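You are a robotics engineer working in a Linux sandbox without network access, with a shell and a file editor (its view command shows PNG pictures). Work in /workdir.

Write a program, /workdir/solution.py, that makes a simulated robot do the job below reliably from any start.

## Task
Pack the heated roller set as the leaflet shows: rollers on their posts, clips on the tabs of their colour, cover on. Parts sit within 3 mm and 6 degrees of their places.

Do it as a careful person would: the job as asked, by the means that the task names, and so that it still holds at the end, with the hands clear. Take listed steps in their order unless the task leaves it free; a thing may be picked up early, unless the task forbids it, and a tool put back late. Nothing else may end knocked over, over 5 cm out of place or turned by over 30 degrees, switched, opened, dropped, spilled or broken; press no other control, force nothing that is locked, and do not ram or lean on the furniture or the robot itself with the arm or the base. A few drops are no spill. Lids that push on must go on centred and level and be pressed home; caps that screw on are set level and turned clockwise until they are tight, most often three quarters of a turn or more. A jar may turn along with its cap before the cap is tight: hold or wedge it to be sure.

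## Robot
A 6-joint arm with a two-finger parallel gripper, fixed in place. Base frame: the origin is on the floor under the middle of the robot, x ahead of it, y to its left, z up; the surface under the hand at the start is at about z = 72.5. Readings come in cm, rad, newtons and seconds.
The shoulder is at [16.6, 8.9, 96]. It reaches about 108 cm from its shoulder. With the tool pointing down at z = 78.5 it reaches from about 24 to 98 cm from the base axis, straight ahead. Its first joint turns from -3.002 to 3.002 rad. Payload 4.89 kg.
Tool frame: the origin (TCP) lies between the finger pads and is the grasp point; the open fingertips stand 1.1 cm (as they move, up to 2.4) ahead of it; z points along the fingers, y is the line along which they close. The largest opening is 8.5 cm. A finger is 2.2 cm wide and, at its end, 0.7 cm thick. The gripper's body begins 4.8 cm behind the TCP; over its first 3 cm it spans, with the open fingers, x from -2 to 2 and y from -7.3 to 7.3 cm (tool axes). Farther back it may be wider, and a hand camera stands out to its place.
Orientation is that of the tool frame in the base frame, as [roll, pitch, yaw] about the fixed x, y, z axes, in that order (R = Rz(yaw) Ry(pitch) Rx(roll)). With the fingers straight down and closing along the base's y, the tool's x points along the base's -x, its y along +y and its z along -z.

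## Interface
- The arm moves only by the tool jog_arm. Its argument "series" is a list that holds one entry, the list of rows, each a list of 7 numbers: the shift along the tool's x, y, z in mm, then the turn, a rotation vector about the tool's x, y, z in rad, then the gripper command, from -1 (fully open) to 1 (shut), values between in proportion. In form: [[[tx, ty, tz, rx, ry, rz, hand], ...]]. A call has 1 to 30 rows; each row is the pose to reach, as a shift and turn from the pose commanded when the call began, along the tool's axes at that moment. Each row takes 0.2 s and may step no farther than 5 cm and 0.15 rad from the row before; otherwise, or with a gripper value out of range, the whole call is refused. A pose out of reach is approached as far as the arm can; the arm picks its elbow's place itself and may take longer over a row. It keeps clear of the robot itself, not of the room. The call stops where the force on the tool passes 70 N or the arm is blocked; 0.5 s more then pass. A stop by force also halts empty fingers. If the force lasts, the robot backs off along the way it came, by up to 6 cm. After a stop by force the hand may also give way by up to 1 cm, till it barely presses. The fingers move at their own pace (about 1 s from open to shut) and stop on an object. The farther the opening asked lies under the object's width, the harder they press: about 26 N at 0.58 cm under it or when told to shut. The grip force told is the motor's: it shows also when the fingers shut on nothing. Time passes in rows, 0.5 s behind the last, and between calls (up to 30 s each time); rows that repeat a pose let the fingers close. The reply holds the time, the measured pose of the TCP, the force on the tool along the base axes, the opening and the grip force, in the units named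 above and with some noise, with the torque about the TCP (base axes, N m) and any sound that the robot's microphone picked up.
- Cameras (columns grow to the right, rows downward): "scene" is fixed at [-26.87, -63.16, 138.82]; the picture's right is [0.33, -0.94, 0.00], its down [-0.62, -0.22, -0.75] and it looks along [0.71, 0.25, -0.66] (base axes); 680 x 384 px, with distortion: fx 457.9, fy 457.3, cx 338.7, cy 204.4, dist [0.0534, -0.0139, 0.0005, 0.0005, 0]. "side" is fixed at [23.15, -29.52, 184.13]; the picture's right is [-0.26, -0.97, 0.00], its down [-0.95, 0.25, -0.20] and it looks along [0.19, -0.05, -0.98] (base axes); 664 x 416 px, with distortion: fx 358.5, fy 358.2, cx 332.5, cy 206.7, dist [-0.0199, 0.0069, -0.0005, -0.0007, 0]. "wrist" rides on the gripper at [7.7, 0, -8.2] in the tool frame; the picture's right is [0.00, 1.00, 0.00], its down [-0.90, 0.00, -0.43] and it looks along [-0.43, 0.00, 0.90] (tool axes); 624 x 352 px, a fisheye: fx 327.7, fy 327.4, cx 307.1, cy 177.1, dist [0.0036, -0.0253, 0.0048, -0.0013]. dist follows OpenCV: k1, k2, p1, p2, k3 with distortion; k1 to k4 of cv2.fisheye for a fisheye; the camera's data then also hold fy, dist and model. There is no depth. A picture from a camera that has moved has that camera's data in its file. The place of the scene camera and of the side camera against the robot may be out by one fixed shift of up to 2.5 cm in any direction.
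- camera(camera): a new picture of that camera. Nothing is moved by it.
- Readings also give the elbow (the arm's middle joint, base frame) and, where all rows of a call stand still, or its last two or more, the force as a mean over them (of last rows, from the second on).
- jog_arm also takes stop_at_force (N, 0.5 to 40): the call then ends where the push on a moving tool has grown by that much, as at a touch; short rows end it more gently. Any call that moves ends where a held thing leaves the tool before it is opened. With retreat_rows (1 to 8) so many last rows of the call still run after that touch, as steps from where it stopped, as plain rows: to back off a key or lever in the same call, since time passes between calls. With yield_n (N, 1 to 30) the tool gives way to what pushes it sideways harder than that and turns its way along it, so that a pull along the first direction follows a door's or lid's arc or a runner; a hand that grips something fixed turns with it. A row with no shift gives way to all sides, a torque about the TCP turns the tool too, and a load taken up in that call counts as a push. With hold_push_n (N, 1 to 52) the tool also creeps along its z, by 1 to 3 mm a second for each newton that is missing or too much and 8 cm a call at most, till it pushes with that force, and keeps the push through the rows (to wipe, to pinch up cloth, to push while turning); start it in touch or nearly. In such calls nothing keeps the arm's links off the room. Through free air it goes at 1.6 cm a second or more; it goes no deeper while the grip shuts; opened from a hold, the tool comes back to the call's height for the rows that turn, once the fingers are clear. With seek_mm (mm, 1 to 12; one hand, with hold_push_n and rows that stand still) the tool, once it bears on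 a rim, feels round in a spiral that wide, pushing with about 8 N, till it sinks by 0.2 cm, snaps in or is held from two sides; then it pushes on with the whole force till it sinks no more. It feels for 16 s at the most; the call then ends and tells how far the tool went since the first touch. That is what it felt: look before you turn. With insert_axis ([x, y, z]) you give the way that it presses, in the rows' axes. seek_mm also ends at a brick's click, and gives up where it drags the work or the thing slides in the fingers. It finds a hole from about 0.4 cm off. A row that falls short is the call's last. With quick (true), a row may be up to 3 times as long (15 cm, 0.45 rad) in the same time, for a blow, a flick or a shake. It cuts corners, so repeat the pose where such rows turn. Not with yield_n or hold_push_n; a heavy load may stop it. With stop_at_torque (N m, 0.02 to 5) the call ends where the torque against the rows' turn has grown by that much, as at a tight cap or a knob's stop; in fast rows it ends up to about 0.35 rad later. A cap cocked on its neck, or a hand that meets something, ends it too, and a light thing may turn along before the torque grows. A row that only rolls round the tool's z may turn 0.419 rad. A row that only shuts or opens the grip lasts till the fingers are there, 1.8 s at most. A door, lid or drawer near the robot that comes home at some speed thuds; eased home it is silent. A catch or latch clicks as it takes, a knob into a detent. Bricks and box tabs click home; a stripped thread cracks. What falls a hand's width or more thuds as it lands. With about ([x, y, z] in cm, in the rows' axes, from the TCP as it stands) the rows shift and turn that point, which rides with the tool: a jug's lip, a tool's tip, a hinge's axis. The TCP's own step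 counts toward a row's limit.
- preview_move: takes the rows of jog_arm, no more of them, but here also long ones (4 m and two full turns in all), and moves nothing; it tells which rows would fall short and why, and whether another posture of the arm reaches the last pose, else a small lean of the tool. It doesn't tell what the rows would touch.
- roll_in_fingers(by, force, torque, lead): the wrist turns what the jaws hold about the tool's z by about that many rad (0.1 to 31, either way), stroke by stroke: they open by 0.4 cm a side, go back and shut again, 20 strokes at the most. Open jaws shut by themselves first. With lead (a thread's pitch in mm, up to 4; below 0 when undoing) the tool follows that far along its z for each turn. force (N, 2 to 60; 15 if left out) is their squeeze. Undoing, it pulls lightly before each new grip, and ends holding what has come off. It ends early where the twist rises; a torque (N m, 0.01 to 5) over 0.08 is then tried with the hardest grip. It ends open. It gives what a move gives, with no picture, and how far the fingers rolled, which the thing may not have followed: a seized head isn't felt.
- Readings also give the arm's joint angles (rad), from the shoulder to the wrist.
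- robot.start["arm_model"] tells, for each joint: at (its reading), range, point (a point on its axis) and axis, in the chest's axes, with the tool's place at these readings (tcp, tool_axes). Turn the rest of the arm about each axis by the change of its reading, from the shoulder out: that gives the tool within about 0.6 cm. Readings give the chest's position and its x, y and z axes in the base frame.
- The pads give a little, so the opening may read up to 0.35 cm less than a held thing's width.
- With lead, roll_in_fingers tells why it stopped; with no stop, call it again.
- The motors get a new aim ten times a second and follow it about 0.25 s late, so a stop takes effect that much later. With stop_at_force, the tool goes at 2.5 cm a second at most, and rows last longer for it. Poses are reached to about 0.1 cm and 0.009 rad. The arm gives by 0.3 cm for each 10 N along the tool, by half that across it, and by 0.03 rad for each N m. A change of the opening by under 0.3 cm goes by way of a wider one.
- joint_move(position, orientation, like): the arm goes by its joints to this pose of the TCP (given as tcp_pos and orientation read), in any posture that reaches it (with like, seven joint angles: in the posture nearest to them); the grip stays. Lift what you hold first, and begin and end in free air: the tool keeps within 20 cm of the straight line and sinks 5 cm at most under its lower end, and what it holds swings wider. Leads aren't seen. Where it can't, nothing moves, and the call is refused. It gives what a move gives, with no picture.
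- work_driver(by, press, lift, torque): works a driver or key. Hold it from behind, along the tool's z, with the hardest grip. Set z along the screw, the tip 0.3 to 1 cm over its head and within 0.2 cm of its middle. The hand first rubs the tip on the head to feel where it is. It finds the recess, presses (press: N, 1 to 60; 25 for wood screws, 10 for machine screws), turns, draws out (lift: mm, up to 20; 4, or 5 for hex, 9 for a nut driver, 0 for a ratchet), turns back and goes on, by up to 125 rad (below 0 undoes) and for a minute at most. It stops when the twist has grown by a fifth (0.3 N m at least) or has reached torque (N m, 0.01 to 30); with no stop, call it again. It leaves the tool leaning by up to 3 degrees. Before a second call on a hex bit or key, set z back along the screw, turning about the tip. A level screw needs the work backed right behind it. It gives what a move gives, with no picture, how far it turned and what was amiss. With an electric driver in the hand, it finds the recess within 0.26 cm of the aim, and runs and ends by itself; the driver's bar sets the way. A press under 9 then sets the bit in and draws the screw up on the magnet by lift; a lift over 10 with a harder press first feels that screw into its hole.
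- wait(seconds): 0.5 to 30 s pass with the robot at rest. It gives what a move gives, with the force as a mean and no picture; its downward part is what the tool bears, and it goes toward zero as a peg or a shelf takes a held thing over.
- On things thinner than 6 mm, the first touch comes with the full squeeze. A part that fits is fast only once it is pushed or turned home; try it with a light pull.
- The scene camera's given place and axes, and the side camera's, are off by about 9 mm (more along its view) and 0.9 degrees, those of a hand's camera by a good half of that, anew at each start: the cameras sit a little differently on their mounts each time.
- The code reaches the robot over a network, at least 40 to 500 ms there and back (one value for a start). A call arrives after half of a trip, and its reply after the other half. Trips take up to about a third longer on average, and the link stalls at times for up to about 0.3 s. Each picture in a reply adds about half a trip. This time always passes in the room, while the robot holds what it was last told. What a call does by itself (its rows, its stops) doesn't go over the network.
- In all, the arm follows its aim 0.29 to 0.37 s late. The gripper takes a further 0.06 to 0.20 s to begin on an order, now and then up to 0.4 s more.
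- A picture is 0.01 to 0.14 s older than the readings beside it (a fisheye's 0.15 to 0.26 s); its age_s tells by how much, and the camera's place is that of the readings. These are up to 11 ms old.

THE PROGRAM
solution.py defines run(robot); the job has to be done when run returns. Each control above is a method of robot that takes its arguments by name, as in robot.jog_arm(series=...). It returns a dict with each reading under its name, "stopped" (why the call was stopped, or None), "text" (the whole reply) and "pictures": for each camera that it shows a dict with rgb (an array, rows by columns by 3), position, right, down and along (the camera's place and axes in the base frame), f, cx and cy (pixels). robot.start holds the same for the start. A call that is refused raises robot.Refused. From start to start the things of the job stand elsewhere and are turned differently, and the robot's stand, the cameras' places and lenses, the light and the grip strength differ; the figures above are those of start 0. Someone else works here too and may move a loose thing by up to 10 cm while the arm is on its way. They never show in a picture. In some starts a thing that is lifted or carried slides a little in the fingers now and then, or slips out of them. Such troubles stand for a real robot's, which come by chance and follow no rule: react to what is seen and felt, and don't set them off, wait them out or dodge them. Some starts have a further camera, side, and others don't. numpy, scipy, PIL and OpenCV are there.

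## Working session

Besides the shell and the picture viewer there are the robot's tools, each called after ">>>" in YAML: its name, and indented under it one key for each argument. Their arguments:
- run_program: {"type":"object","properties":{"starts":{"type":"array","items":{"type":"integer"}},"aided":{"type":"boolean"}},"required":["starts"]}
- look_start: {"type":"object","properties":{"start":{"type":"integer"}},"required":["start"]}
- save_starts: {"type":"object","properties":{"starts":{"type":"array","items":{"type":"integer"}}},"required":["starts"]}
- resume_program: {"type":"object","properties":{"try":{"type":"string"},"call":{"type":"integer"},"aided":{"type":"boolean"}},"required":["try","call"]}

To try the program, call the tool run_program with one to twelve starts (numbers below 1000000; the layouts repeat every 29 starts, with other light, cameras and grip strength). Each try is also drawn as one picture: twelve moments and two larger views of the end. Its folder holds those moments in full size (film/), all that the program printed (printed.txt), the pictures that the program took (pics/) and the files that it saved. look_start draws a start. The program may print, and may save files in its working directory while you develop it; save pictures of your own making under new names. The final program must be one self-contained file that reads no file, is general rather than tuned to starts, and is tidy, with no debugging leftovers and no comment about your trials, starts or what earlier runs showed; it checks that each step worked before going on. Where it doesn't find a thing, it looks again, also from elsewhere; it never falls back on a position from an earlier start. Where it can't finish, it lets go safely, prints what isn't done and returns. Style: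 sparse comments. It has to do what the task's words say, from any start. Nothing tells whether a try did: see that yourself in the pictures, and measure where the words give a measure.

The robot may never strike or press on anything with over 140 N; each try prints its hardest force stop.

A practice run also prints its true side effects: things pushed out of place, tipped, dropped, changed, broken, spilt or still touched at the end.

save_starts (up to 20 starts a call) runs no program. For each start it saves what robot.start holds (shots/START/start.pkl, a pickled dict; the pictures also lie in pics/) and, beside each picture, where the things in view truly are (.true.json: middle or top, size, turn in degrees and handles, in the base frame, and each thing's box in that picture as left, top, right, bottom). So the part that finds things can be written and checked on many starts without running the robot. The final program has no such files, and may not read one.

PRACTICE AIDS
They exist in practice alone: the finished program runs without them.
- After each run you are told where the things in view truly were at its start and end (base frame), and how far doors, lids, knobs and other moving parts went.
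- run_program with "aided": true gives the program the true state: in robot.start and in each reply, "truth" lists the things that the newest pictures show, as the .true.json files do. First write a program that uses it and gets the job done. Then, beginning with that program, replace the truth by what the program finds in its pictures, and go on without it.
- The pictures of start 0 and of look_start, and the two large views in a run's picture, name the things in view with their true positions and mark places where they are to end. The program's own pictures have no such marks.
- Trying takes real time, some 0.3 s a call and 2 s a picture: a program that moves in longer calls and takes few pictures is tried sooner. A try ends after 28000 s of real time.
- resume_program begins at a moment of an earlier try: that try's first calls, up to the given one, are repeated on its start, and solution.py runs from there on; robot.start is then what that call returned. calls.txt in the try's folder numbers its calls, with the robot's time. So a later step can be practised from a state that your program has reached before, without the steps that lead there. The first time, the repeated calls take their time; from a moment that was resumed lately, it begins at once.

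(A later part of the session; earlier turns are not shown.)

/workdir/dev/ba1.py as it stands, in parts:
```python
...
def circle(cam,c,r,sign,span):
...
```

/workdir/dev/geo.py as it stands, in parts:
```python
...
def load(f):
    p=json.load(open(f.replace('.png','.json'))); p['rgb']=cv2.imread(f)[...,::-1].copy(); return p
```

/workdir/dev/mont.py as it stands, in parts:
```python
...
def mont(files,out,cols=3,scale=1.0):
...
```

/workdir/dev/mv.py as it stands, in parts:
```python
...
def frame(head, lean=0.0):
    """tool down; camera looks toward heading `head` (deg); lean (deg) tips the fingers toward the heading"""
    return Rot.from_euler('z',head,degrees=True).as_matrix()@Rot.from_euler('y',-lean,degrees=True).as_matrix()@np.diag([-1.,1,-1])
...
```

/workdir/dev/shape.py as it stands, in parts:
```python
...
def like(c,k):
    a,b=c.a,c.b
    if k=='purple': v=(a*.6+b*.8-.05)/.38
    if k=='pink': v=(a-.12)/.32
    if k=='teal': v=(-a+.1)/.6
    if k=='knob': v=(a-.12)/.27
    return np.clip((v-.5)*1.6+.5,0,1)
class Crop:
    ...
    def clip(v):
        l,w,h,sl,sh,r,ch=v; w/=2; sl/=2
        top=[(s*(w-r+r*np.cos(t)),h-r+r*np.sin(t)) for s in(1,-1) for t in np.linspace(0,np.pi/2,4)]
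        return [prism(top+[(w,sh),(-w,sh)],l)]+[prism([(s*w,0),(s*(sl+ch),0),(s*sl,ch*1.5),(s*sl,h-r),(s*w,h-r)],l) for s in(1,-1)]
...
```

```bash
cd /workdir; cat dev/ba1.py; cat dev/shape.py; cat solution.py
```

```text
import sys; sys.path.insert(0,'/workdir/dev')
from geo import *; from mont import mont
from scipy.optimize import least_squares
from scipy.spatial.transform import Rotation as Rot
from scipy.ndimage import map_coordinates, gaussian_filter1d
np.set_printoptions(precision=3,suppress=True,linewidth=160)
L=pickle.load(open('runs/004_start0/log.pkl','rb'))[:33]
cams=[Cam(l['pic']) for l in L]
def circle(cam,c,r,sign,span):
    g=cam.rgb.astype('f4')[...,1]
    c=np.array(c,float)
    for it,sp in enumerate((span,span*.6,span*.4)):
        a=np.linspace(0,2*np.pi,40,endpoint=False); n=np.c_[np.cos(a),np.sin(a),0*a]
        t=np.linspace(-sp,sp,41)
        P=c+n[:,None]*(r+t)[None,:,None]
        uv=cam.px(P.reshape(-1,3))
        if uv.min()<2 or uv[:,0].max()>620 or uv[:,1].max()>349: return None
        v=map_coordinates(g,uv.T[::-1],order=1).reshape(40,41)
        d=sign*gaussian_filter1d(v,2,axis=1,order=1,mode='nearest')
        k=np.clip(d.argmax(1),1,39); i=np.arange(40)
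        y0,y1,y2=d[i,k-1],d[i,k],d[i,k+1]
        e=t[k]+(t[1]-t[0])*np.clip(.5*(y0-y2)/np.minimum(y0-2*y1+y2,-1e-6),-1,1)
        A=np.c_[n[:,:2],np.ones(40)]; w=np.ones(40)
        for _ in range(5):
            x=np.linalg.lstsq(A*w[:,None],e*w,rcond=None)[0]; res=e-A@x; w=1/np.sqrt(1+(res/.04)**2)
        c[:2]+=x[:2]; r+=x[2]
    con=np.median(sign*(v[:,-5:].mean(1)-v[:,:5].mean(1)))
    return c,r,np.sqrt(np.mean(res**2)),con
T=json.load(open('shots/0/pics/000_side.true.json'))['things'][:12]
pts=[np.array(t['centre'])+[0,0,3] for t in T]; rad=[t['size'][0]*.26 for t in T]; sg=[1]*12
# posts from view 0
uv=np.array([[221,136],[264,134],[309,132],[352,131],[222,176],[266,176],[310,175],[354,174],[224,220],[268,221],[312,220],[354,218]])*1872/1812
pts+=list(cams[0].at(uv,79.8)); rad+=[.55]*4+[.75]*4+[.9]*4; sg+=[-1]*12
pts=np.array(pts); true=pts[:12].copy()
Pc=[c.p.copy() for c in cams]; Rc=[c.R.copy() for c in cams]
mp=np.mean([l['R'].T@(c.p-l['p']) for l,c in zip(L,cams)],0); mR=Rot.from_matrix([l['R'].T@c.R for l,c in zip(L,cams)]).mean().as_matrix()
print('mount',mp)
Pt=[l['p']+l['R']@mp for l in L]; Rt=[l['R']@mR for l in L]
def setc(x,P,R):
    Q=Rot.from_rotvec(x[3:6]).as_matrix()
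    for c,p,r in zip(cams,P,R): c.p=p+r@x[:3]; c.R=r@Q
x=np.zeros(6)
for it in range(4):
    setc(x,Pc,Rc); obs=[]
    for i,c in enumerate(cams):
        for j,p in enumerate(pts):
            ray=(c.p-p)/np.linalg.norm(c.p-p)
            if ray[2]<(.6 if j<12 else .8) or -ray@c.R[:,2]<.5: continue
            m=circle(c,p,rad[j],sg[j],rad[j]*(.7 if it<2 else .4))
            if m is None or m[2]>.06 or m[3]<35 or abs(m[1]/rad[j]-1)>.25: continue
            obs.append((i,j,c.px(m[0])[0],m[1]))
    I=np.array([o[0] for o in obs]); J=np.array([o[1] for o in obs]); U=np.array([o[2] for o in obs])
    def res(v,P,R):
        setc(v,P,R); X=v[6:].reshape(-1,3); out=np.zeros_like(U)
        for i,c in enumerate(cams):
            if (I==i).any(): out[I==i]=c.px(X[J[I==i]])-U[I==i]
        return np.r_[out.ravel(),(X-pts).ravel()*.01]
    for name,P,R in (('tcp',Pt,Rt),('mean',[(a+b)/2 for a,b in zip(Pt,Pc)],Rc),('cam',Pc,Rc)):
        s=least_squares(res,np.r_[x,pts.ravel()],args=(P,R),loss='soft_l1',f_scale=.4)
        r=s.fun[:2*len(U)].reshape(-1,2)
        print(name,len(obs),s.x[:6],'rms rollers',np.sqrt((r[J<12]**2).mean()),np.median(abs(r[J<12])),'posts',np.sqrt((r[J>=12]**2).mean()),np.median(abs(r[J>=12])))
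    x=s.x[:6]; pts=s.x[6:].reshape(-1,3)
    rad=[np.median([o[3] for o in obs if o[1]==j] or [rad[j]]) for j in range(24)]
print(np.c_[pts[:12]-true,rad[:12],np.bincount(J,minlength=24)[:12]])
Q=pts[12:]; u=(Q[0::4]-Q[3::4]).mean(0); u[2]=0; u/=np.linalg.norm(u); v=np.cross([0,0,1],u)
print(np.degrees(np.arctan2(u[1],u[0])),Q.mean(0)); print(np.c_[(Q-Q.mean(0))@u,(Q-Q.mean(0))@v,Q[:,2],rad[12:]])
for i in range(len(cams)):
    if (I==i).sum()>3: print(i,(I==i).sum(),r[I==i].mean(0),r[I==i].std(0))
pickle.dump(dict(x=x,pts=pts,u=u),open('dev/ba1.pkl','wb'))
import sys; sys.path.insert(0,'/workdir/dev')
from geo import *; from mont import mont
from scipy.optimize import least_squares
from scipy.spatial.transform import Rotation as Rot
from scipy.ndimage import map_coordinates, gaussian_filter1d
np.set_printoptions(precision=3,suppress=True,linewidth=160)
L=pickle.load(open('/workdir/runs/004_start0/log.pkl','rb'))
cams=[Cam(l['pic']) for l in L]
B=pickle.load(open('/workdir/dev/ba1.pkl','rb')); x=B['x']
for c in cams:
    c.p=c.p+c.R@x[:3]-[0.1,-.07,-.15]; c.R=c.R@Rot.from_rotvec(x[3:]).as_matrix()
    l=np.log(c.rgb.astype('f4')+6); c.a=l[...,0]-l[...,1]+.155; c.b=l[...,2]-l[...,1]-.13; c.g=c.rgb[...,1].astype('f4')
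def like(c,k):
    a,b=c.a,c.b
    if k=='purple': v=(a*.6+b*.8-.05)/.38
    if k=='pink': v=(a-.12)/.32
    if k=='teal': v=(-a+.1)/.6
    if k=='knob': v=(a-.12)/.27
    return np.clip((v-.5)*1.6+.5,0,1)
class Crop:
    def __init__(s,cam,c,r,img,n=80):
        z=c-cam.p; d=np.linalg.norm(z); z=z/d; x=np.cross(cam.R[:,1],z); x/=np.linalg.norm(x)
        s.R=np.array([x,np.cross(z,x),z]).T; s.p=cam.p; s.f=n/2*d/r; s.n=n
        g=np.stack(np.meshgrid(np.arange(n),np.arange(n)),-1).reshape(-1,2)-(n-1)/2; s.g=g
        s.uv=cam.px(s.p+np.c_[g/s.f,np.ones(n*n)]@s.R.T).astype('f4').reshape(n,n,2)
        s.obs=cv2.remap(img,s.uv[...,0],s.uv[...,1],cv2.INTER_LINEAR).ravel(); s.rgb=cv2.remap(cam.rgb,s.uv[...,0],s.uv[...,1],cv2.INTER_CUBIC); s.soft=s.f/328*.45
    def sd(s,parts):
        out=None
        for V in parts:
            q=(V-s.p)@s.R; q=q[:,:2]/q[:,2:]*s.f
            h=q[cv2.convexHull(q.astype('f4'),returnPoints=False).ravel()]
            e=np.roll(h,-1,0)-h; nn=np.c_[e[:,1],-e[:,0]]; nn/=np.linalg.norm(nn,axis=1,keepdims=True)+1e-9
            d=(s.g@nn.T-(h*nn).sum(1)).max(1); out=d if out is None else np.minimum(out,d)
        return out
    def res(s,parts): return 1/(1+np.exp(np.clip(s.sd(parts)/s.soft,-30,30)))-s.obs
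    def show(s,parts,k=4):
        im=cv2.resize(s.rgb[...,::-1],None,fx=k,fy=k,interpolation=cv2.INTER_CUBIC); d=cv2.resize(s.sd(parts).reshape(s.n,s.n),None,fx=k,fy=k)
        im[abs(d)<.6/k]=(0,255,255); return im
def prism(prof,l): return np.array([[x,y,z] for y,z in prof for x in (-l/2,l/2)])
def place(parts,p,yaw): R=Rot.from_euler('z',yaw).as_matrix(); return [V@R.T+p for V in parts]
if __name__=='__main__':
    def clip(v):
        l,w,h,sl,sh,r,ch=v; w/=2; sl/=2
        top=[(s*(w-r+r*np.cos(t)),h-r+r*np.sin(t)) for s in(1,-1) for t in np.linspace(0,np.pi/2,4)]
        return [prism(top+[(w,sh),(-w,sh)],l)]+[prism([(s*w,0),(s*(sl+ch),0),(s*sl,ch*1.5),(s*sl,h-r),(s*w,h-r)],l) for s in(1,-1)]
    cr=[Crop(cams[i],np.array([46.4,-20.7,74.2]),2.8,like(cams[i],'purple')) for i in range(18,24)]
    f=lambda v:place(clip(v[4:]),v[:3],v[3])
    s=least_squares(lambda v:np.concatenate([c.res(f(v)) for c in cr]),[46.4,-20.7,72.5,np.radians(-9),1.8,1.8,3.4,1,2.9,.4,.1],diff_step=None)
    print('clip',s.x,np.degrees(s.x[3])); ims=[c.show(f(s.x)) for c in cr]
    def knob(v):
        l,w,h,r=v; pts=[]
        for sx in(1,-1):
            for sy in(1,-1):
                for sz in(1,-1):
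                    c=np.array([sx*(l/2-r),sy*(w/2-r),sz*(h/2-r)]); 
                    for d in [(1,0,0),(0,1,0),(0,0,1),(.707,.707,0),(.707,0,.707),(0,.707,.707)]: pts.append(c+r*np.array(d)*[sx,sy,sz])
        return [np.array(pts)]
    idx=list(range(26,32))
    # triangulate
    A=np.zeros((3,3));b=np.zeros(3)
    for i in idx:
        m=(like(cams[i],'knob')>.6).astype('u1'); n,lab,st,ce=cv2.connectedComponentsWithStats(m); k=1+st[1:,4].argmax(); r=cams[i].rays(ce[k])[0]; M=np.eye(3)-np.outer(r,r); A+=M; b+=M@cams[i].p
    c0=np.linalg.solve(A,b); print(c0)
    cr=[Crop(cams[i],c0,3.6,like(cams[i],'knob')) for i in idx]
    f=lambda v:place(knob(v[4:]),v[:3],v[3])
    s=least_squares(lambda v:np.concatenate([c.res(f(v)) for c in cr]),[*c0,np.radians(45),5,1.2,1.8,.2])
    print('knob',s.x,np.degrees(s.x[3])); ims+=[c.show(f(s.x)) for c in cr]
    Q=B['pts'][12:]-[0.1,-.07,-.15]; u=B['u']; v=np.cross([0,0,1],u); C=Q.mean(0); C[2]=72.5; yaw=np.arctan2(v[1],v[0]); print('C',C,u,v)
    def tab(p):
        l,w,z0,z1,cw,chh=p; w/=2
        return [prism([(w,z0),(-w,z0),(w,z1-chh),(-w,z1-chh),(w-cw,z1),(cw-w,z1)],l)]
    for col,ys in (('teal',(-7,-4.2)),('pink',(-1.4,1.4)),('purple',(4.2,7))):
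        c0=C+u*13+v*np.mean(ys)+[0,0,4.5]
        cr=[Crop(cams[i],c0,3.2,like(cams[i],col)) for i in (8,14,15,16,17,7,11)]
        f=lambda p:sum([place(tab(p[4:]),C+u*p[2*k]+v*p[2*k+1],yaw) for k in(0,1)],[])
        s=least_squares(lambda v:np.concatenate([c.res(f(v)) for c in cr]),[13,ys[0],13,ys[1],1.5,.8,3.4,5.6,.2,.3],loss='soft_l1',f_scale=.3)
        print(col,s.x); ims+=[c.show(f(s.x)) for c in cr[:6]]
    mont(ims,'/workdir/view/a.png',6,1)
import sys
sys.path.insert(0,'/workdir/dev')
from mv2 import *
def run(robot):
    a=Arm(robot)
    C=np.array([56.75,-33.02,72.5]); u=np.array([-.7071,-.7071,0]); v=np.array([.7071,-.7071,0]); Z=np.array([0,0,1.])
    a.go([46.4,-20.7,90],frame(-9),w=3.2)
    for d in (.02,.05,.1,.2,.3,.5,0,0): a.go(a.cp-Z*d)
    print('CLIP')
    a.go([46.4,-20.7,80]); a.look('pre')
    a.go([46.4,-20.7,76.0],step=1,stop_at_force=5); a.go(w=0,hold=0); a.look('closed')
    a.go([46.4,-20.7,88]); a.look('lifted')
    T=C+12.61*u+7.2*v
    a.go(T+Z*15,frame(-45)); a.go(T+Z*(6.2+3.5+1)); a.look('hover')
    a.go(T+Z*(3.8+3.5-.2),step=.3,stop_at_force=5); a.go(hold=3); a.look('in'); a.go(w=2.6,hold=0); a.go(T+Z*15); a.look('after')
    for (x,y,d,uu,vv,off) in ((27.3,-37.2,3.6,8.4,5.63,0),(22.4,-60.5,3.6,2.8,5.63,.15),(31,-42.5,2.9,8.4,-.13,.25),(12.9,-50.4,2.3,8.4,-5.49,.35),(37.6,-65.3,2.3,2.8,-5.49,0)):
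        print('ROLLER',d,off)
        a.go([x,y,91],frame(-45),w=d+1.4); a.go([x,y,82.5]); a.look('pre')
        a.go([x,y,77.8],step=1,stop_at_force=5); a.go(w=0,hold=0); a.look('closed')
        a.go([x,y,91]); T=C+(uu+off)*u+vv*v
        a.go(T+Z*18,frame(0)); a.go(T+Z*(8.3+5.3+1)); a.look('hover')
        a.go(T+Z*(3.8+5.3-.2),step=.4,stop_at_force=6); a.go(hold=3); a.go(w=d+.8,hold=0); a.go(T+Z*18); a.look('after')
    print('COVER')
    a.go([82.13,-11.27,95],frame(45.2),w=3); a.go([82.13,-11.27,86.5]); a.look('pre')
    a.go([82.13,-11.27,82.9],step=1,stop_at_force=5); a.go(w=0,hold=0); a.look('closed')
    a.go([82.13,-11.27,95],step=2,hold=3); a.look('lifted')
    T=C+1.8*u+.03*v
    a.go(T+Z*22.5,frame(45),step=3); a.look('hover'); a.go(T+Z*15.5,step=1,stop_at_force=5); a.look('low')
    a.go(T+Z*13,step=.2,stop_at_force=6); a.go(hold=3); a.go(w=3,hold=0); a.go(T+Z*25); a.look('after')
    a.go(T+Z*25,frame(-45)); a.look('after')
    a.go([40,-20,95]); a.go([40,-20,77],w=2); a.go([40,-20,74],step=.1,hold=0,stop_at_force=3); a.go(hold=3); a.go([40,-20,95])
```

View /workdir/start0/pics/000_scene.png

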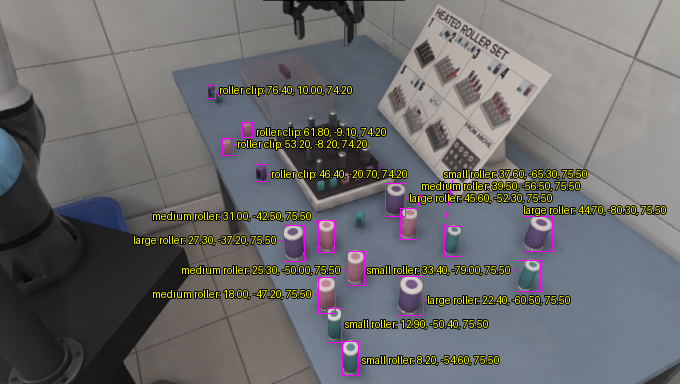

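```bash
cd /workdir; cat dev/mont.py; python -c "
import sys; sys.path.insert(0,'dev')
from geo import *; from mont import mont
L=pickle.load(open('runs/004_start0/log.pkl','rb'))
mont([L[i]['pic']['rgb'][...,::-1] for i in (0,2,4,6,8,10,14,26,28)],'view/a.png',3,1)
L=pickle.load(open('runs/005_start0/log.pkl','rb'))
print([(i,l['tag']) for i,l in enumerate(L)])
mont([L[i]['pic']['rgb'][...,::-1] for i in (0,1,3,6,7,8,20,24,27,28,29,31)],'view/b.png',3,1)
"; cat shots/0/pics/000_side.true.json | head -c 1200
```

```text
import sys,cv2,numpy as np,os
def mont(files,out,cols=3,scale=1.0):
    ims=[]
    for f in files:
        im=cv2.imread(f) if isinstance(f,str) else f
        im=cv2.resize(im,None,fx=scale,fy=scale,interpolation=cv2.INTER_CUBIC if scale>=1 else cv2.INTER_AREA)
        if isinstance(f,str): cv2.putText(im,os.path.basename(f)[:-4],(4,16),0,.55,(0,255,255),2)
        ims.append(im)
    h=max(i.shape[0] for i in ims); w=max(i.shape[1] for i in ims)
    ims=[cv2.copyMakeBorder(i,0,h-i.shape[0],0,w-i.shape[1],0) for i in ims]
    while len(ims)%cols: ims.append(ims[0]*0)
    cv2.imwrite(out,np.vstack([np.hstack(ims[i:i+cols]) for i in range(0,len(ims),cols)]))
if __name__=='__main__':
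    mont(sys.argv[4:],sys.argv[1],int(sys.argv[2]),float(sys.argv[3]))
[(0, 'pre'), (1, 'closed'), (2, 'lifted'), (3, 'hover'), (4, 'in'), (5, 'after'), (6, 'pre'), (7, 'closed'), (8, 'hover'), (9, 'after'), (10, 'pre'), (11, 'closed'), (12, 'hover'), (13, 'after'), (14, 'pre'), (15, 'closed'), (16, 'hover'), (17, 'after'), (18, 'pre'), (19, 'closed'), (20, 'hover'), (21, 'after'), (22, 'pre'), (23, 'closed'), (24, 'hover'), (25, 'after'), (26, 'pre'), (27, 'closed'), (28, 'lifted'), (29, 'hover'), (30, 'low'), (31, 'after'), (32, 'after')]
{"time_s": 0.0, "things": [{"name": "large roller", "centre": [22.4, -60.5, 75.5], "size": [3.6, 3.6, 6.0], "yaw": -60.0, "tilt": 0, "foot_top_z": [72.5, 78.5], "box": [420, 248, 437, 261]}, {"name": "large roller", "centre": [45.6, -52.3, 75.5], "size": [3.6, 3.6, 6.0], "yaw": 178.0, "tilt": 0, "foot_top_z": [72.5, 78.5], "box": [375, 180, 388, 196]}, {"name": "large roller", "centre": [44.7, -80.3, 75.5], "size": [3.6, 3.6, 6.0], "yaw": -26.0, "tilt": 0, "foot_top_z": [72.5, 78.5], "box": [457, 161, 476, 177]}, {"name": "large roller", "centre": [27.3, -37.2, 75.5], "size": [3.6, 3.6, 6.0], "yaw": 54.0, "tilt": 0, "foot_top_z": [72.5, 78.5], "box": [342, 253, 356, 266]}, {"name": "medium roller", "centre": [18.0, -47.2, 75.5], "size": [2.9, 2.9, 6.0], "yaw": -87.0, "tilt": 0, "foot_top_z": [72.5, 78.5], "box": [383, 277, 397, 286]}, {"name": "medium roller", "centre": [39.5, -56.5, 75.5], "size": [2.9, 2.9, 6.0], "yaw": -168.0, "tilt": 0, "foot_top_z": [72.5, 78.5], "box": [393, 198, 406, 210]}, {"name": "medium roller", "centre": [31.0, -42.5, 75.5], "size": [2.9, 2.9, 6.0], "yaw": -32.0, "tilt": 0, "foot_top_z": [72.5, 78.5], "box": [356, 236, 368, 248]}, {"name": "medium rolle
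```

View /workdir/view/a.png

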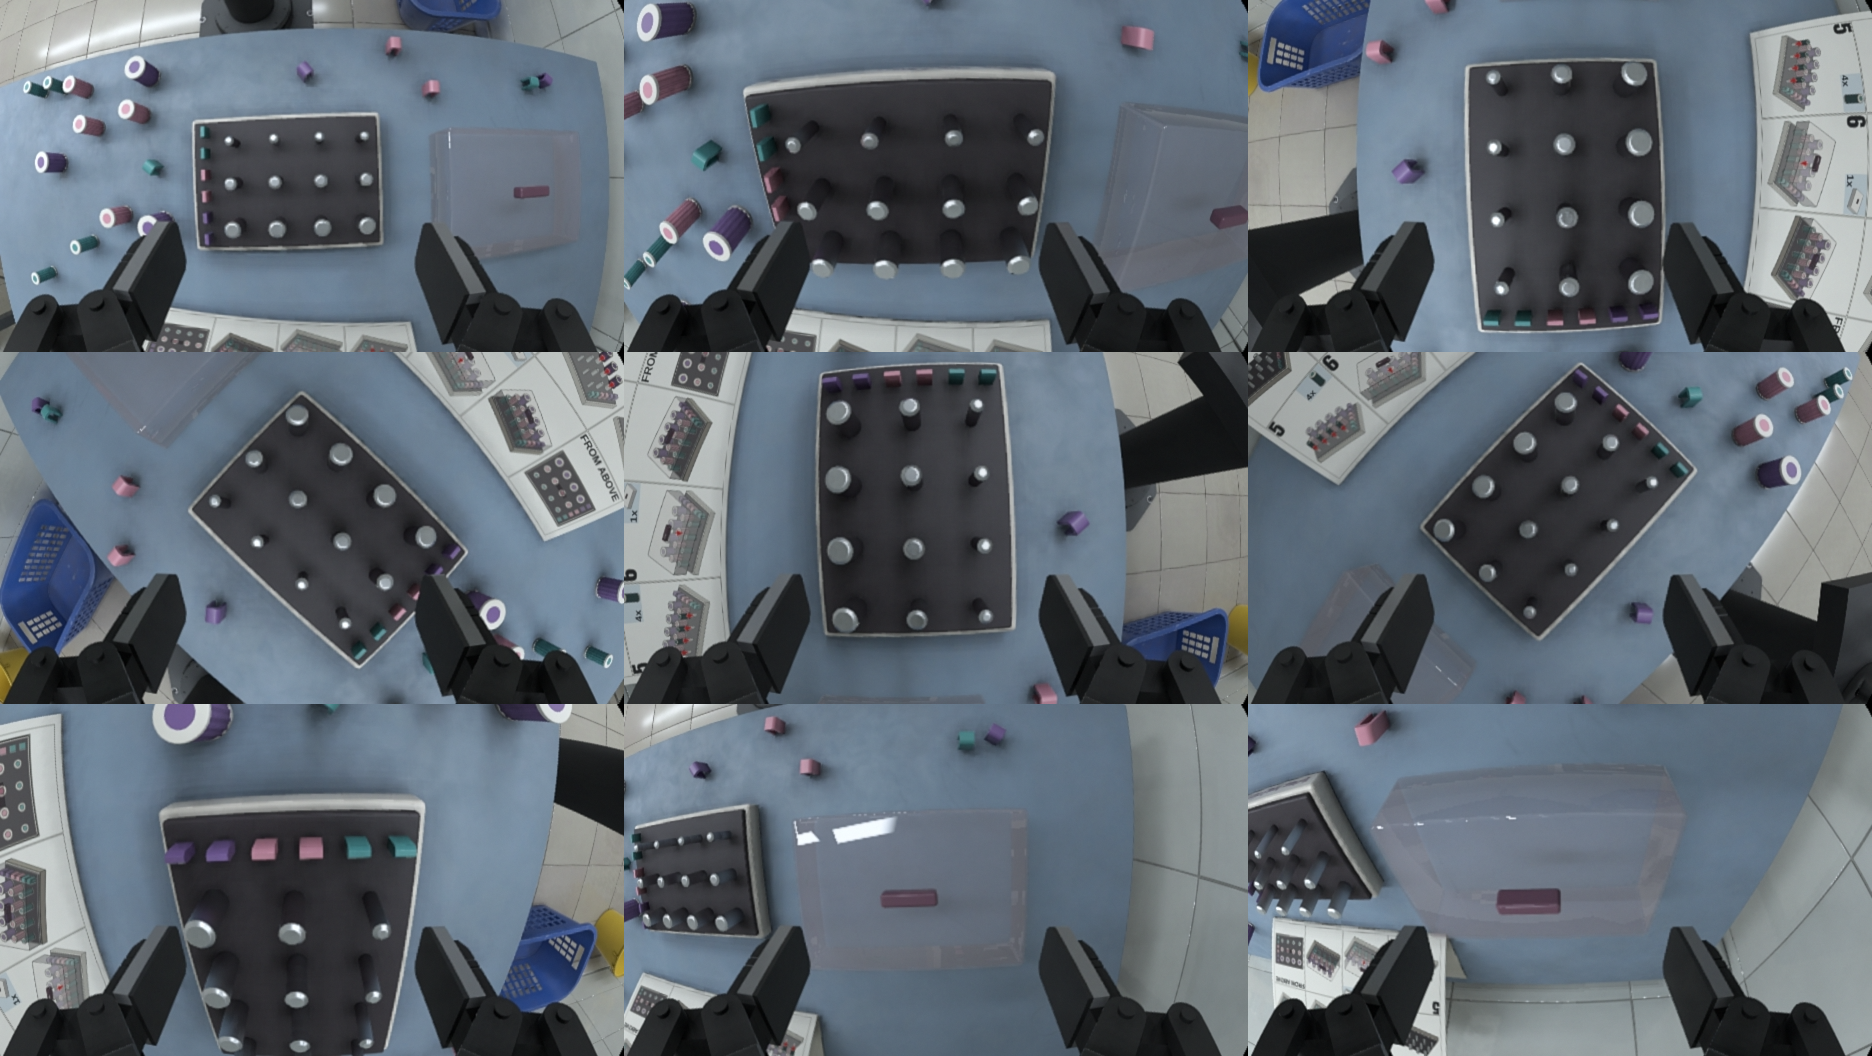

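View /workdir/view/b.png

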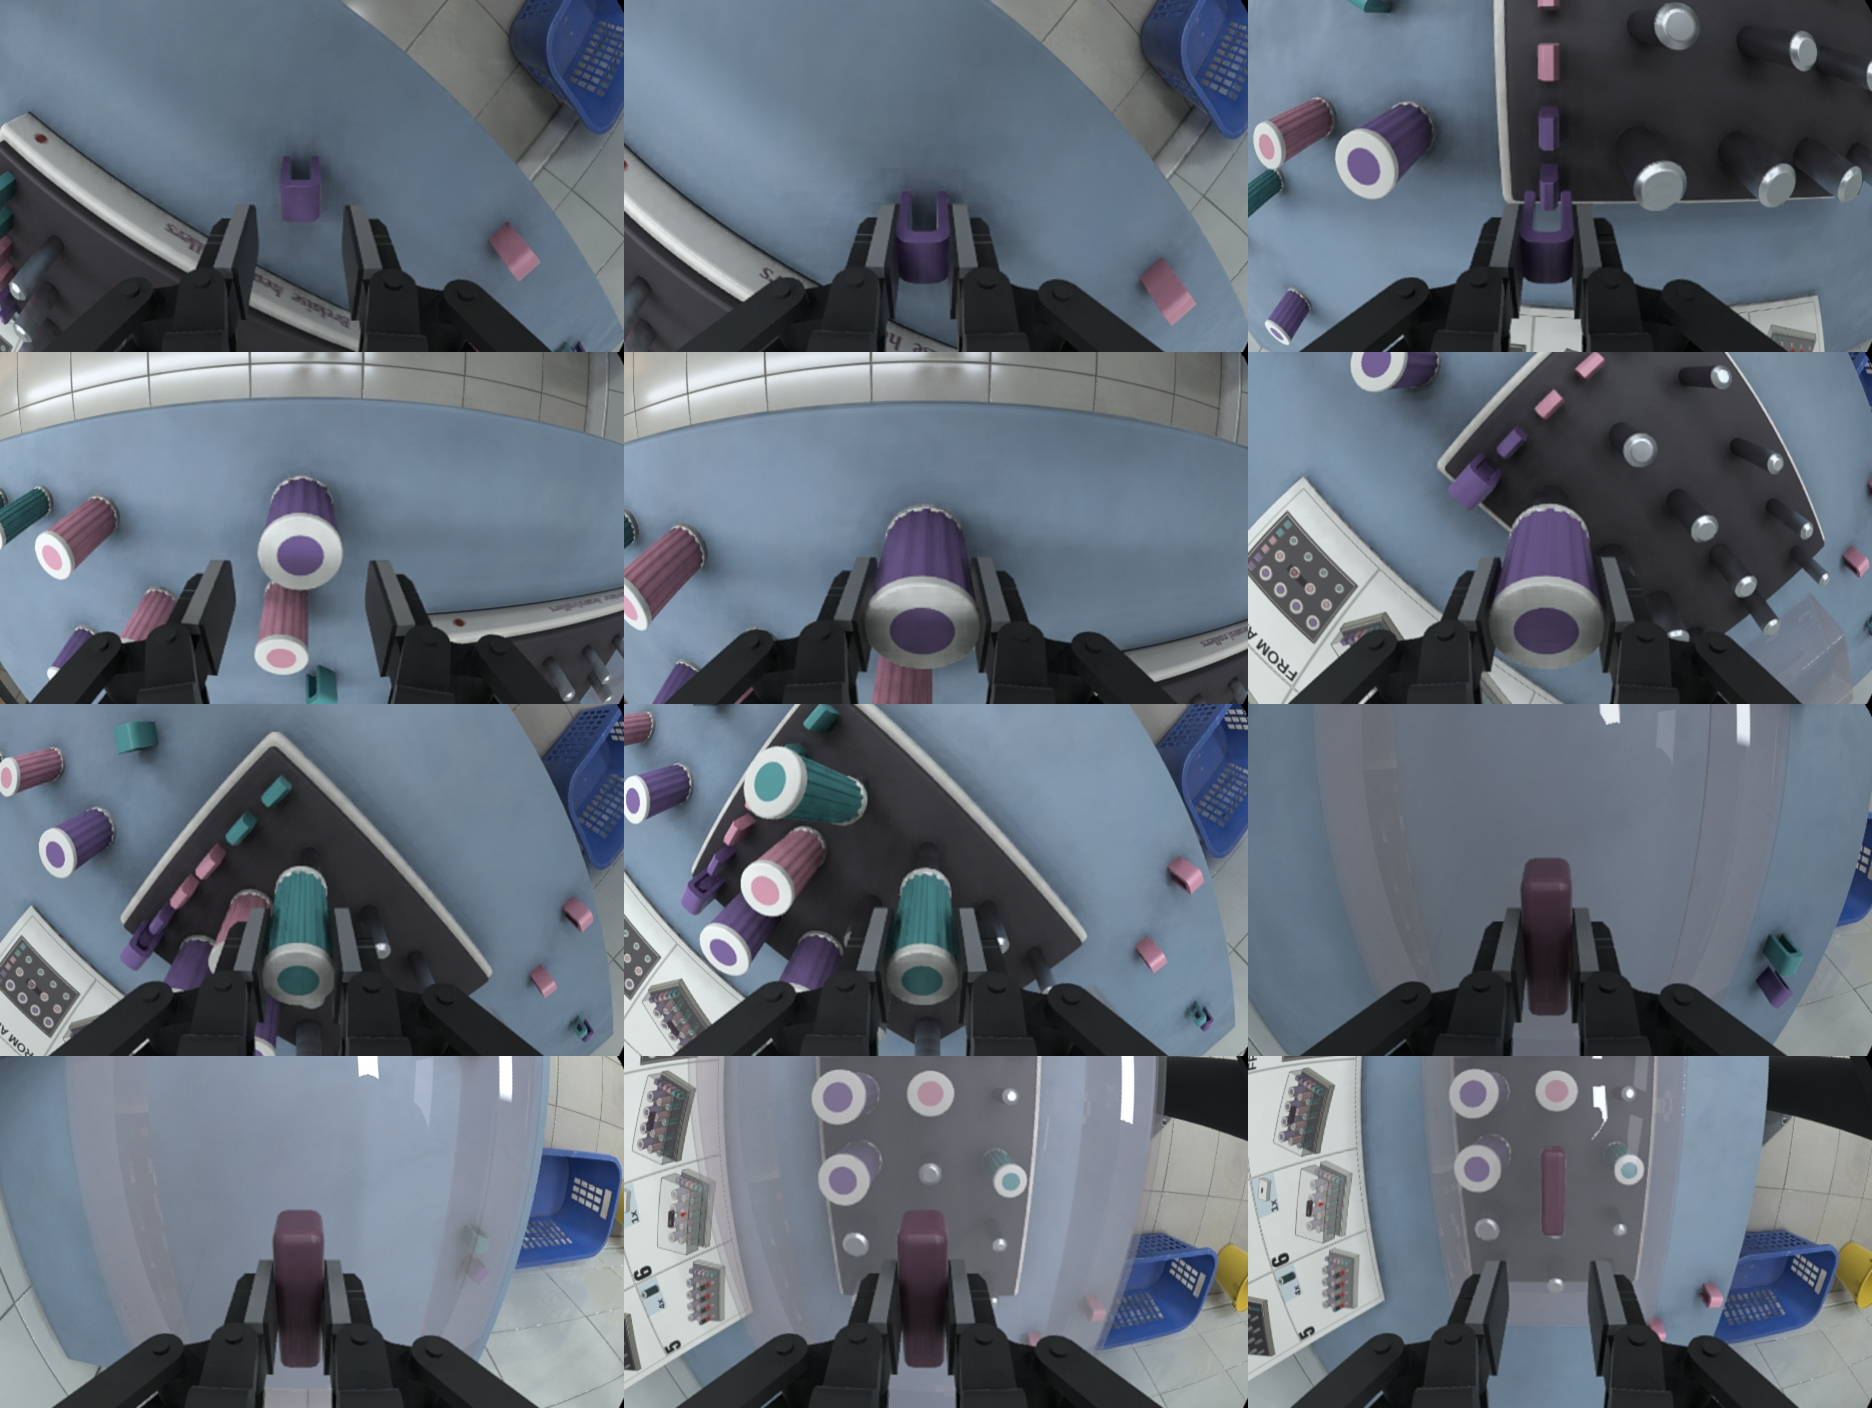

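```bash
cd /workdir; mkdir -p src; cat > src/a_core.py <<'EOF'
"""Packs the heated roller set: clips, then large, medium and small rollers, then the cover.

Lengths are in cm, angles in rad, poses are 4 x 4 matrices in the robot's base frame.
"""
import itertools

import cv2
import numpy as np
from scipy.ndimage import gaussian_filter1d, map_coordinates
from scipy.optimize import least_squares
from scipy.spatial.transform import Rotation

DEG = np.pi / 180
UP = np.array([0.0, 0.0, 1.0])
TABLE_GUESS = 72.5

COLOURS = ("purple", "pink", "teal")
ROLLER_LENGTH = 6.0
ROLLER_RADIUS = {"purple": 1.8, "pink": 1.45, "teal": 1.15}
DISC_RADIUS = {"purple": 0.97, "pink": 0.78, "teal": 0.59}
RIM = 0.3
CLIP_HALF, CLIP_HEIGHT = 0.9, 3.4
KNOB_HALF, KNOB_LEVEL = np.array([2.9, 0.78, 1.05]), 8.73
COVER_HALF, COVER_HEIGHT = np.array([13.3, 9.3]), 7.7
LEAFLET_HALF, LEAFLET_HEIGHT, LEAFLET_DEPTH, LEAFLET_SLOPE = 21.4, 27.5, 19.5, 60 * DEG

# The base's own frame: origin on the table under its middle, x toward the tabs.
BODY_HALF, LEDGE = np.array([13.5, 9.5]), 3.0
DECK_HALF, DECK, DECK_ROUND = np.array([12.8, 8.8]), 3.8, 0.28
POST_X, POST_TOP = (-10.2, -4.6, 1.0, 6.6), 8.3
POST_Y = {"purple": 5.6, "pink": -0.16, "teal": -5.52}
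POST_RADIUS = {"purple": 1.04, "pink": 0.78, "teal": 0.5}
TAB_X, TAB_TOP = 10.81, 6.15
TAB_Y = {"purple": (7.2, 4.32), "pink": (1.44, -1.44), "teal": (-4.32, -7.2)}


# ---------------------------------------------------------------- geometry

def pose(p=(0, 0, 0), R=None):
    T = np.eye(4)
    T[:3, 3] = p
    if R is not None:
        T[:3, :3] = R
    return T


def turn(vector):
    return Rotation.from_rotvec(vector).as_matrix()


def rotvec(R):
    return Rotation.from_matrix(R[:3, :3]).as_rotvec()


def yawed(angle):
    c, s = np.cos(angle), np.sin(angle)
    return np.array([[c, -s, 0], [s, c, 0], [0, 0, 1]])


def inverse(T):
    return pose(-T[:3, 3] @ T[:3, :3], T[:3, :3].T)


def apply(T, points):
    return np.asarray(points, float) @ T[:3, :3].T + T[:3, 3]


def shifted(T, shift):
    return pose(T[:3, 3] + shift, T[:3, :3])


def unit(v):
    return v / np.maximum(np.linalg.norm(v, axis=-1, keepdims=True), 1e-9)


def wrap(angle):
    return (angle + np.pi) % (2 * np.pi) - np.pi


def bearing(v):
    return np.arctan2(v[1], v[0])


def apart(A, B):
    return np.linalg.norm(A[:2, 3] - B[:2, 3])


def tool_axes(heading, lean=0.0):
    """Fingers down, the camera looking toward the heading; lean tips the fingers that way."""
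    return yawed(heading) @ turn([0, -lean, 0]) @ np.diag([-1.0, 1.0, -1.0])


def box(xs, ys, zs):
    return np.array(list(itertools.product(xs, ys, zs)), float)


def ring(count):
    angles = np.linspace(0, 2 * np.pi, count, endpoint=False)
    return np.c_[np.cos(angles), np.sin(angles), np.zeros(count)]


def cylinder(radius, low, high):
    return np.vstack([ring(20) * radius + UP * z for z in (low, high)])


def ramp(x, zero, one):
    return np.clip((x - zero) / (one - zero), 0, 1)


def fingertip(opening):
    """How far the fingertips stand ahead of the TCP."""
    return np.interp(opening, (0, 2, 4.25, 6.5, 8.5), (2.4, 2.4, 2.15, 1.75, 1.1))


def finger_boxes(opening):
    tip, y = fingertip(opening), opening / 2
    return [((-x, x), (side * near, side * far), (tip - back, tip - front))
            for side in (1, -1)
            for x, near, far, front, back in ((1.1, y, y + 0.7, 0, 3.8), (0.65, y, y + 1.4, 0.6, 4.1),
                                              (1.8, y, y + 3.0, 4.1, 5.5),
                                              (1.8, y / 2, y / 2 + 5.3, 5.5, 9.0))]
EOF
cat > src/b_view.py <<'EOF'


# ---------------------------------------------------------------- pictures

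def tints(rgb):
    """Per pixel: magenta against green, and blue against red."""
    r, g, b = np.log(cv2.GaussianBlur(rgb.astype(np.float32), (0, 0), 0.6) + 6).transpose(2, 0, 1)
    return r + b - 2 * g, b - r


def table_tint(rgb):
    """The tint of the blue-grey table top, against which all colours are judged."""
    magenta, blue = tints(rgb)
    light = rgb[..., 1]
    plain = (light > 60) & (light < 235)
    plain &= blue > np.percentile(blue[plain], 55)
    samples = np.c_[magenta[plain], blue[plain]]
    centre = np.median(samples, axis=0)
    everything = np.c_[magenta.ravel(), blue.ravel()]
    for _ in range(5):
        centre = everything[np.linalg.norm(everything - centre, axis=1) < 0.07].mean(axis=0)
    return centre


class View:
    """One picture of the wrist camera, with what each pixel looks like."""

    def __init__(self, picture, tool, opening, mount, tint):
        self.tool, self.opening = tool, opening
        self.focal = np.array([picture["f"], picture.get("fy", picture["f"])], float)
        self.middle = np.array([picture["cx"], picture["cy"]], float)
        self.dist = np.array(picture["dist"], float)
        self.remount(mount)
        self.rgb = picture["rgb"]
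        self.size = np.array(self.rgb.shape[1::-1])
        magenta, blue = tints(self.rgb)
        magenta, blue = magenta - np.float32(tint[0]), blue - np.float32(tint[1])
        green = self.rgb[..., 1].astype(np.float32)
        self.open = 1 - self.paint([apply(tool, box(*b)) for b in finger_boxes(opening)], 3)
        bare = (np.hypot(magenta, blue) < 0.09) & (green > 45) & (self.open > 0)
        level = np.median(green[bare]) if bare.sum() > 2000 else np.percentile(green, 75)
        self.light = green / np.float32(level)
        self.table = (bare & (self.light > 0.55)).astype(np.float32)
        self.dark = ramp(self.light, 0.75, 0.55)
        self.white = ramp(self.light, 0.8, 1.05) * ramp(blue, -0.08, -0.16) * ramp(abs(magenta), 0.28, 0.16)
        weight = np.maximum(magenta, 0.01) ** 3
        hue = cv2.GaussianBlur(blue * weight, (0, 0), 1.5) / cv2.GaussianBlur(weight, (0, 0), 1.5)
        purple = ramp(hue, -0.22, -0.16)
        self.colour = {"purple": ramp(magenta, 0.1, 0.5) * purple,
                       "pink": ramp(magenta, 0.08, 0.36) * (1 - purple),
                       "teal": ramp(-magenta, 0.1, 0.5)}

    def remount(self, mount):
        T = self.tool @ mount
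        self.R, self.p = T[:3, :3], T[:3, 3]

    def project(self, points):
        q = (np.asarray(points, float) - self.p) @ self.R
        r = np.maximum(np.hypot(q[..., 0], q[..., 1]), 1e-9)
        angle = np.arctan2(r, q[..., 2])
        bent = angle * np.polyval([*self.dist[::-1], 1], np.minimum(angle, 1.2) ** 2)
        return q[..., :2] * (bent / r)[..., None] * self.focal + self.middle

    def rays(self, pixels):
        n = (np.asarray(pixels, float) - self.middle) / self.focal
        bent = np.maximum(np.linalg.norm(n, axis=-1, keepdims=True), 1e-9)
        angle = bent
        for _ in range(5):
            angle = bent / np.polyval([*self.dist[::-1], 1], angle ** 2)
        return np.concatenate([n / bent * np.sin(angle), np.cos(angle)], axis=-1) @ self.R.T

    def on_level(self, pixels, z):
        rays = self.rays(pixels)
        return self.p + rays * (z - self.p[2]) / np.minimum(rays[..., 2:], -1e-3)

    def sample(self, image, points):
        pixels = self.project(points)
        return map_coordinates(image, [pixels[..., 1], pixels[..., 0]], order=1)

    def sees(self, points):
        return self.sample(self.open, np.atleast_2d(points)) > 0.99

    def paint(self, solids, grow=0):
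        """A mask of what these convex solids cover."""
        mask = np.zeros(self.size[::-1], np.uint8)
        for corners in solids:
            if ((corners - self.p) @ self.R[:, 2]).min() > 0:
                outline = cv2.convexHull(np.round(self.project(corners) * 8).astype(np.int32))
                cv2.fillConvexPoly(mask, outline, 1, shift=3)
        if grow:
            mask = cv2.dilate(mask, cv2.getStructuringElement(cv2.MORPH_ELLIPSE, (2 * grow + 1,) * 2))
        return mask.astype(np.float32)

    def edges(self, points, across, span):
        """Where the light rises most along each direction: offsets, their contrast, and if in view."""
        steps = np.linspace(-span, span, 31)
        lines = points[:, None] + across[:, None] * steps[:, None]
        light = self.sample(self.light, lines)
        rise = gaussian_filter1d(light, 1.5, axis=1, order=1, mode="nearest")
        k, i = np.clip(rise.argmax(axis=1), 1, 29), np.arange(len(points))
        before, peak, after = rise[i, k - 1], rise[i, k], rise[i, k + 1]
        fine = np.clip((before - after) / 2 / np.minimum(before - 2 * peak + after, -1e-6), -1, 1)
        contrast = light[i, np.minimum(k + 6, 30)] - light[i, np.maximum(k - 6, 0)]
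        return steps[k] + fine * span / 15, contrast, self.sees(lines).all(axis=1)


class Plan:
    """A square grid on a level, to see pictures as from straight above."""

    def __init__(self, centre, z, half, cell):
        self.cell = cell
        steps = np.arange(-half, half, cell)
        x, y = np.meshgrid(centre[0] + steps, centre[1] + steps)
        self.points = np.dstack([x, y, np.full_like(x, z)])

    def warp(self, view, *images):
        pixels = view.project(self.points).astype(np.float32)
        return [cv2.remap(np.asarray(image, np.float32), pixels, None, cv2.INTER_LINEAR) for image in images]

    def merge(self, views, *names):
        """Each cell from the nearest view that shows it."""
        nearest = np.full(self.points.shape[:2], np.inf)
        layers = np.zeros((len(names), *nearest.shape), np.float32)
        for view in views:
            shown, *warped = self.warp(view, view.open, *(getattr(view, name) for name in names))
            distance = np.where(shown > 0.99, np.linalg.norm(self.points - view.p, axis=2), np.inf)
            layers = np.where(distance < nearest, warped, layers)
            nearest = np.minimum(nearest, distance)
        return layers

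    def mean(self, image, region, reach, yaw=0.0):
        """The mean of an image over region(x, y), laid at each cell with the given yaw."""
        count = int(reach / self.cell) + 1
        x, y = np.meshgrid(*[np.arange(-count, count + 1) * self.cell] * 2)
        c, s = np.cos(yaw), np.sin(yaw)
        kernel = region(c * x + s * y, c * y - s * x).astype(np.float32)
        return cv2.filter2D(image, -1, kernel / kernel.sum(), borderType=cv2.BORDER_CONSTANT)

    def best(self, score, yaws):
        """The highest of score(yaw) over all cells and yaws: its value, point and yaw."""
        peaks = []
        for yaw in yaws:
            _, value, _, (column, row) = cv2.minMaxLoc(score(yaw))
            peaks.append((value, self.points[row, column], yaw))
        return max(peaks, key=lambda peak: peak[0])
EOF
cat > src/c_base.py <<'EOF'


# ---------------------------------------------------------------- the base, the table, the leaflet

def deck_edges(base, view, span):
    """Points of the dark deck's outline against the white body, with the side each belongs to."""
    eye = apply(inverse(base), view.p)
    found, normals, offsets, shown = [], [], [], 0
    for axis, side in itertools.product((0, 1), (1, -1)):
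        half, length = DECK_HALF[axis], DECK_HALF[1 - axis] - 1.2
        slant = (half - side * eye[axis]) / (eye[2] - DECK)
        top = DECK_ROUND * (np.hypot(1, slant) - 1 - slant) + slant * (DECK - LEDGE)
        normal, along = side * np.eye(3)[axis], np.eye(3)[1 - axis]
        offset = half + max(top, 0)
        points = apply(base, normal * offset + np.outer(np.arange(-length, length, 0.4), along) + UP * LEDGE)
        across = np.tile(base[:3, :3] @ normal, (len(points), 1))
        shift, contrast, seen = view.edges(points, across, span)
        points = points + across * shift[:, None]
        good = seen & (contrast > 0.3) & (view.sample(view.dark, points - 0.45 * across) > 0.7)
        shown += seen.sum()
        found.append(points[good])
        normals += [normal] * good.sum()
        offsets += [offset] * good.sum()
    return np.vstack(found), np.reshape(normals, (-1, 3)), np.array(offsets), shown


def fit_base(base, views, spans=(0.9, 0.5, 0.35)):
    """The base's pose refined on the deck's outline, and the share of the outline that agrees."""
    start = base
    for span in spans:
        points, normals, offsets, shown = zip(*(deck_edges(base, view, span) for view in views))
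        points, normals, offsets = np.vstack(points), np.vstack(normals), np.concatenate(offsets)

        def moved(x):
            return start @ pose((x[0], x[1], 0), yawed(x[2] / 10))

        def misses(x):
            return np.r_[(apply(inverse(moved(x)), points) * normals).sum(axis=1) - offsets, 0.3 * x]

        now = inverse(start) @ base
        fit = least_squares(misses, [*now[:2, 3], 10 * bearing(now[:, 0])], loss="cauchy", f_scale=span / 8)
        base = moved(fit.x)
    agree = abs(fit.fun[:-3]) < 0.08
    crossed = min(abs(normals[agree, :2]).sum(axis=0)) >= 8
    return base, crossed * agree.sum() / max(sum(shown), 1)


def find_base(views, near, table):
    plan = Plan(near, table + 3.4, 45, 0.3)
    dark, white = plan.merge(views, "dark", "white")

    def band(inner, outer):
        def region(x, y):
            out = np.maximum(abs(x) - DECK_HALF[0], abs(y) - DECK_HALF[1])
            return (out > inner) & (out < outer)
        return region

    def score(yaw):
        return plan.mean(dark, band(-1.2, -0.1), 17, yaw) * plan.mean(white - dark, band(0.05, 0.75), 17, yaw)

    value, point, yaw = plan.best(score, np.arange(0, 180, 3) * DEG)
    if value < 0.15:
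        return None
    base, share = fit_base(pose((*point[:2], table), yawed(yaw)), views)
    if share < 0.3:
        return None

    def tabs_match(T):
        return sum(view.sample(view.colour[c], apply(T, box([TAB_X], TAB_Y[c], (5.0, 5.5, 6.0)))).sum()
                   for view in views for c in COLOURS)

    return max(base, base @ pose(R=yawed(np.pi)), key=tabs_match)
EOF
cat > dev/lib.py <<'EOF'
import glob,pickle,sys,time,os
os.environ['OPENBLAS_NUM_THREADS']='1'
sys.path.insert(0,'/workdir/dev')
from mont import mont
for _f in sorted(glob.glob('/workdir/src/*.py')): exec(compile(open(_f).read(),_f,'exec'))
np.set_printoptions(precision=2,suppress=True,linewidth=170)
def start(s): return pickle.load(open(f'/workdir/shots/{s}/start.pkl','rb'))
def tool_of(r): return pose(r['tcp_pos'],Rotation.from_euler('xyz',r['orientation']).as_matrix())
def cam_of(p): return pose(p['position'],Rotation.from_matrix(np.array([p['right'],p['down'],p['along']]).T).as_matrix())
def draw(im,view,P,col=(0,255,255),k=1):
    for u in view.project(P).reshape(-1,2):
        if np.all(abs(u)<3000): cv2.circle(im,tuple(np.round((u*k+(k-1)/2)*8).astype(int)),6,col,-1,cv2.LINE_AA,3)
def rect(h,z,n=30):
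    t=np.linspace(-1,1,n); o=np.ones(n)
    return np.vstack([np.c_[a*h[0],b*h[1],o*z] for a,b in ((t,o),(t,-o),(o,t),(-o,t))])
EOF
cat > dev/t1.py <<'EOF'
from lib import *
ims=[]
for s in range(29):
    S=start(s); p=S['pictures']['wrist']; T=tool_of(S); M=inverse(T)@cam_of(p)
    tint=table_tint(p['rgb']); t=time.time(); v=View(p,T,8.5,M,tint); t1=time.time()
    sc=S['pictures']['scene']; hit=np.array(sc['position'])+np.array(sc['along'])*(72.5-sc['position'][2])/sc['along'][2]
    b=find_base([v],hit,72.5)
    print(s,tint,T[:3,3],hit[:2],None if b is None else (b[:2,3],round(bearing(b[:,0])/DEG),round(fit_base(b,[v])[1],2)),'%.2f %.2f'%(t1-t,time.time()-t1))
    im=v.rgb[...,::-1].copy(); im[v.open==0]//=2; im[v.open==0,2]+=60
    if b is not None: draw(im,v,apply(b,rect(DECK_HALF,DECK)))
    ims.append(im)
mont(ims,'/workdir/view/a.png',5,.6)
EOF
cd dev; python t1.py
```

```text
0 [-0.03  0.29] [ 52.53 -34.58 105.2 ] [ 44.41 -38.13] None 0.06 3.83
1 [0.03 0.08] [ 61.41 -15.71 106.52] [ 48.02 -41.82] None 0.07 3.80
2 [0.02 0.16] [ 50.99 -28.05 104.84] [ 51.47 -41.13] None 0.04 3.56
3 [0.02 0.26] [  4.25 -56.54 102.81] [ 62.57 -49.45] None 0.02 3.11
4 [-0.02  0.23] [ 42.98 -40.96 102.49] [ 54.34 -38.75] (array([ 51.64, -37.55]), -135, np.float64(0.37)) 0.02 3.12
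5 [0.01 0.18] [ 35.53 -27.8  103.79] [ 49.93 -41.66] None 0.01 3.04
6 [-0.03  0.13] [ 56.02  -1.75 103.88] [ 55.75 -46.6 ] None 0.02 3.50
7 [-0.02  0.21] [ 51.41 -30.56 108.19] [ 45.22 -46.43] (array([ 48.82, -41.03]), -135, np.float64(0.47)) 0.02 3.34
8 [-0.01  0.17] [ 19.23 -45.72 103.61] [ 39.74 -33.94] (array([ 47.84, -41.44]), -135, np.float64(0.31)) 0.02 3.25
9 [-0.02  0.15] [ 15.95 -52.81 107.71] [ 52.2  -51.49] None 0.02 3.02
10 [-0.02  0.25] [ 14.76 -43.12  99.14] [ 56.96 -46.99] None 0.02 3.30
11 [-0.01  0.09] [ 63.58 -10.73 102.97] [ 53.55 -36.77] None 0.02 3.31
12 [0.04 0.24] [ 55.48   7.83 102.79] [ 48.7  -38.57] None 0.02 3.39
13 [-0.01  0.17] [ 49.74 -33.62 102.32] [ 47.36 -32.53] (array([ 48.86, -34.63]), -135, np.float64(0.34)) 0.02 3.12
14 [-0.    0.18] [ 53.42 -29.53  97.86] [ 55.2 -42.5] None 0.02 3.03
15 [-0.03  0.05] [ 48.13 -25.86 104.29] [ 25.81 -40.95] None 0.02 2.98
16 [-0.02  0.24] [ 22.55 -57.48 103.46] [ 58.68 -42.24] None 0.02 3.00
17 [0.05 0.08] [ 11.91 -43.    99.67] [ 57.76 -31.4 ] None 0.01 3.10
18 [0.03 0.34] [ 11.1  -55.31 100.65] [ 60.23 -31.92] None 0.01 2.81
19 [-0.03  0.21] [ 45.91  20.69 102.64] [ 63.78 -13.98] None 0.01 2.82
20 [0.01 0.19] [ 18.18 -42.76 108.58] [ 52.1  -51.07] None 0.02 3.05
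21 [-0.02  0.13] [ 22.43 -41.65 105.02] [ 48.71 -36.36] None 0.02 3.20
22 [0.04 0.18] [ 28.45 -41.87  98.44] [ 58.47 -47.17] None 0.02 2.81
23 [0.   0.17] [ 34.94 -45.39  98.19] [ 50.47 -41.26] None 0.02 2.74
24 [0.06 0.14] [ 30.94 -43.87 101.07] [ 41.63 -32.05] None 0.01 2.76
25 [-0.01  0.2 ] [ 16.51 -53.77 104.31] [ 55.99 -54.09] None 0.02 2.93
26 [-0.02  0.11] [ 20.82 -44.6  104.8 ] [ 50.21 -47.83] None 0.02 2.95
27 [0.04 0.19] [ 35.26 -37.39  98.78] [ 50.97 -51.72] None 0.02 3.05
28 [-0.    0.19] [ 14.46 -55.33 105.28] [ 42.99 -53.18] None 0.02 2.94
```

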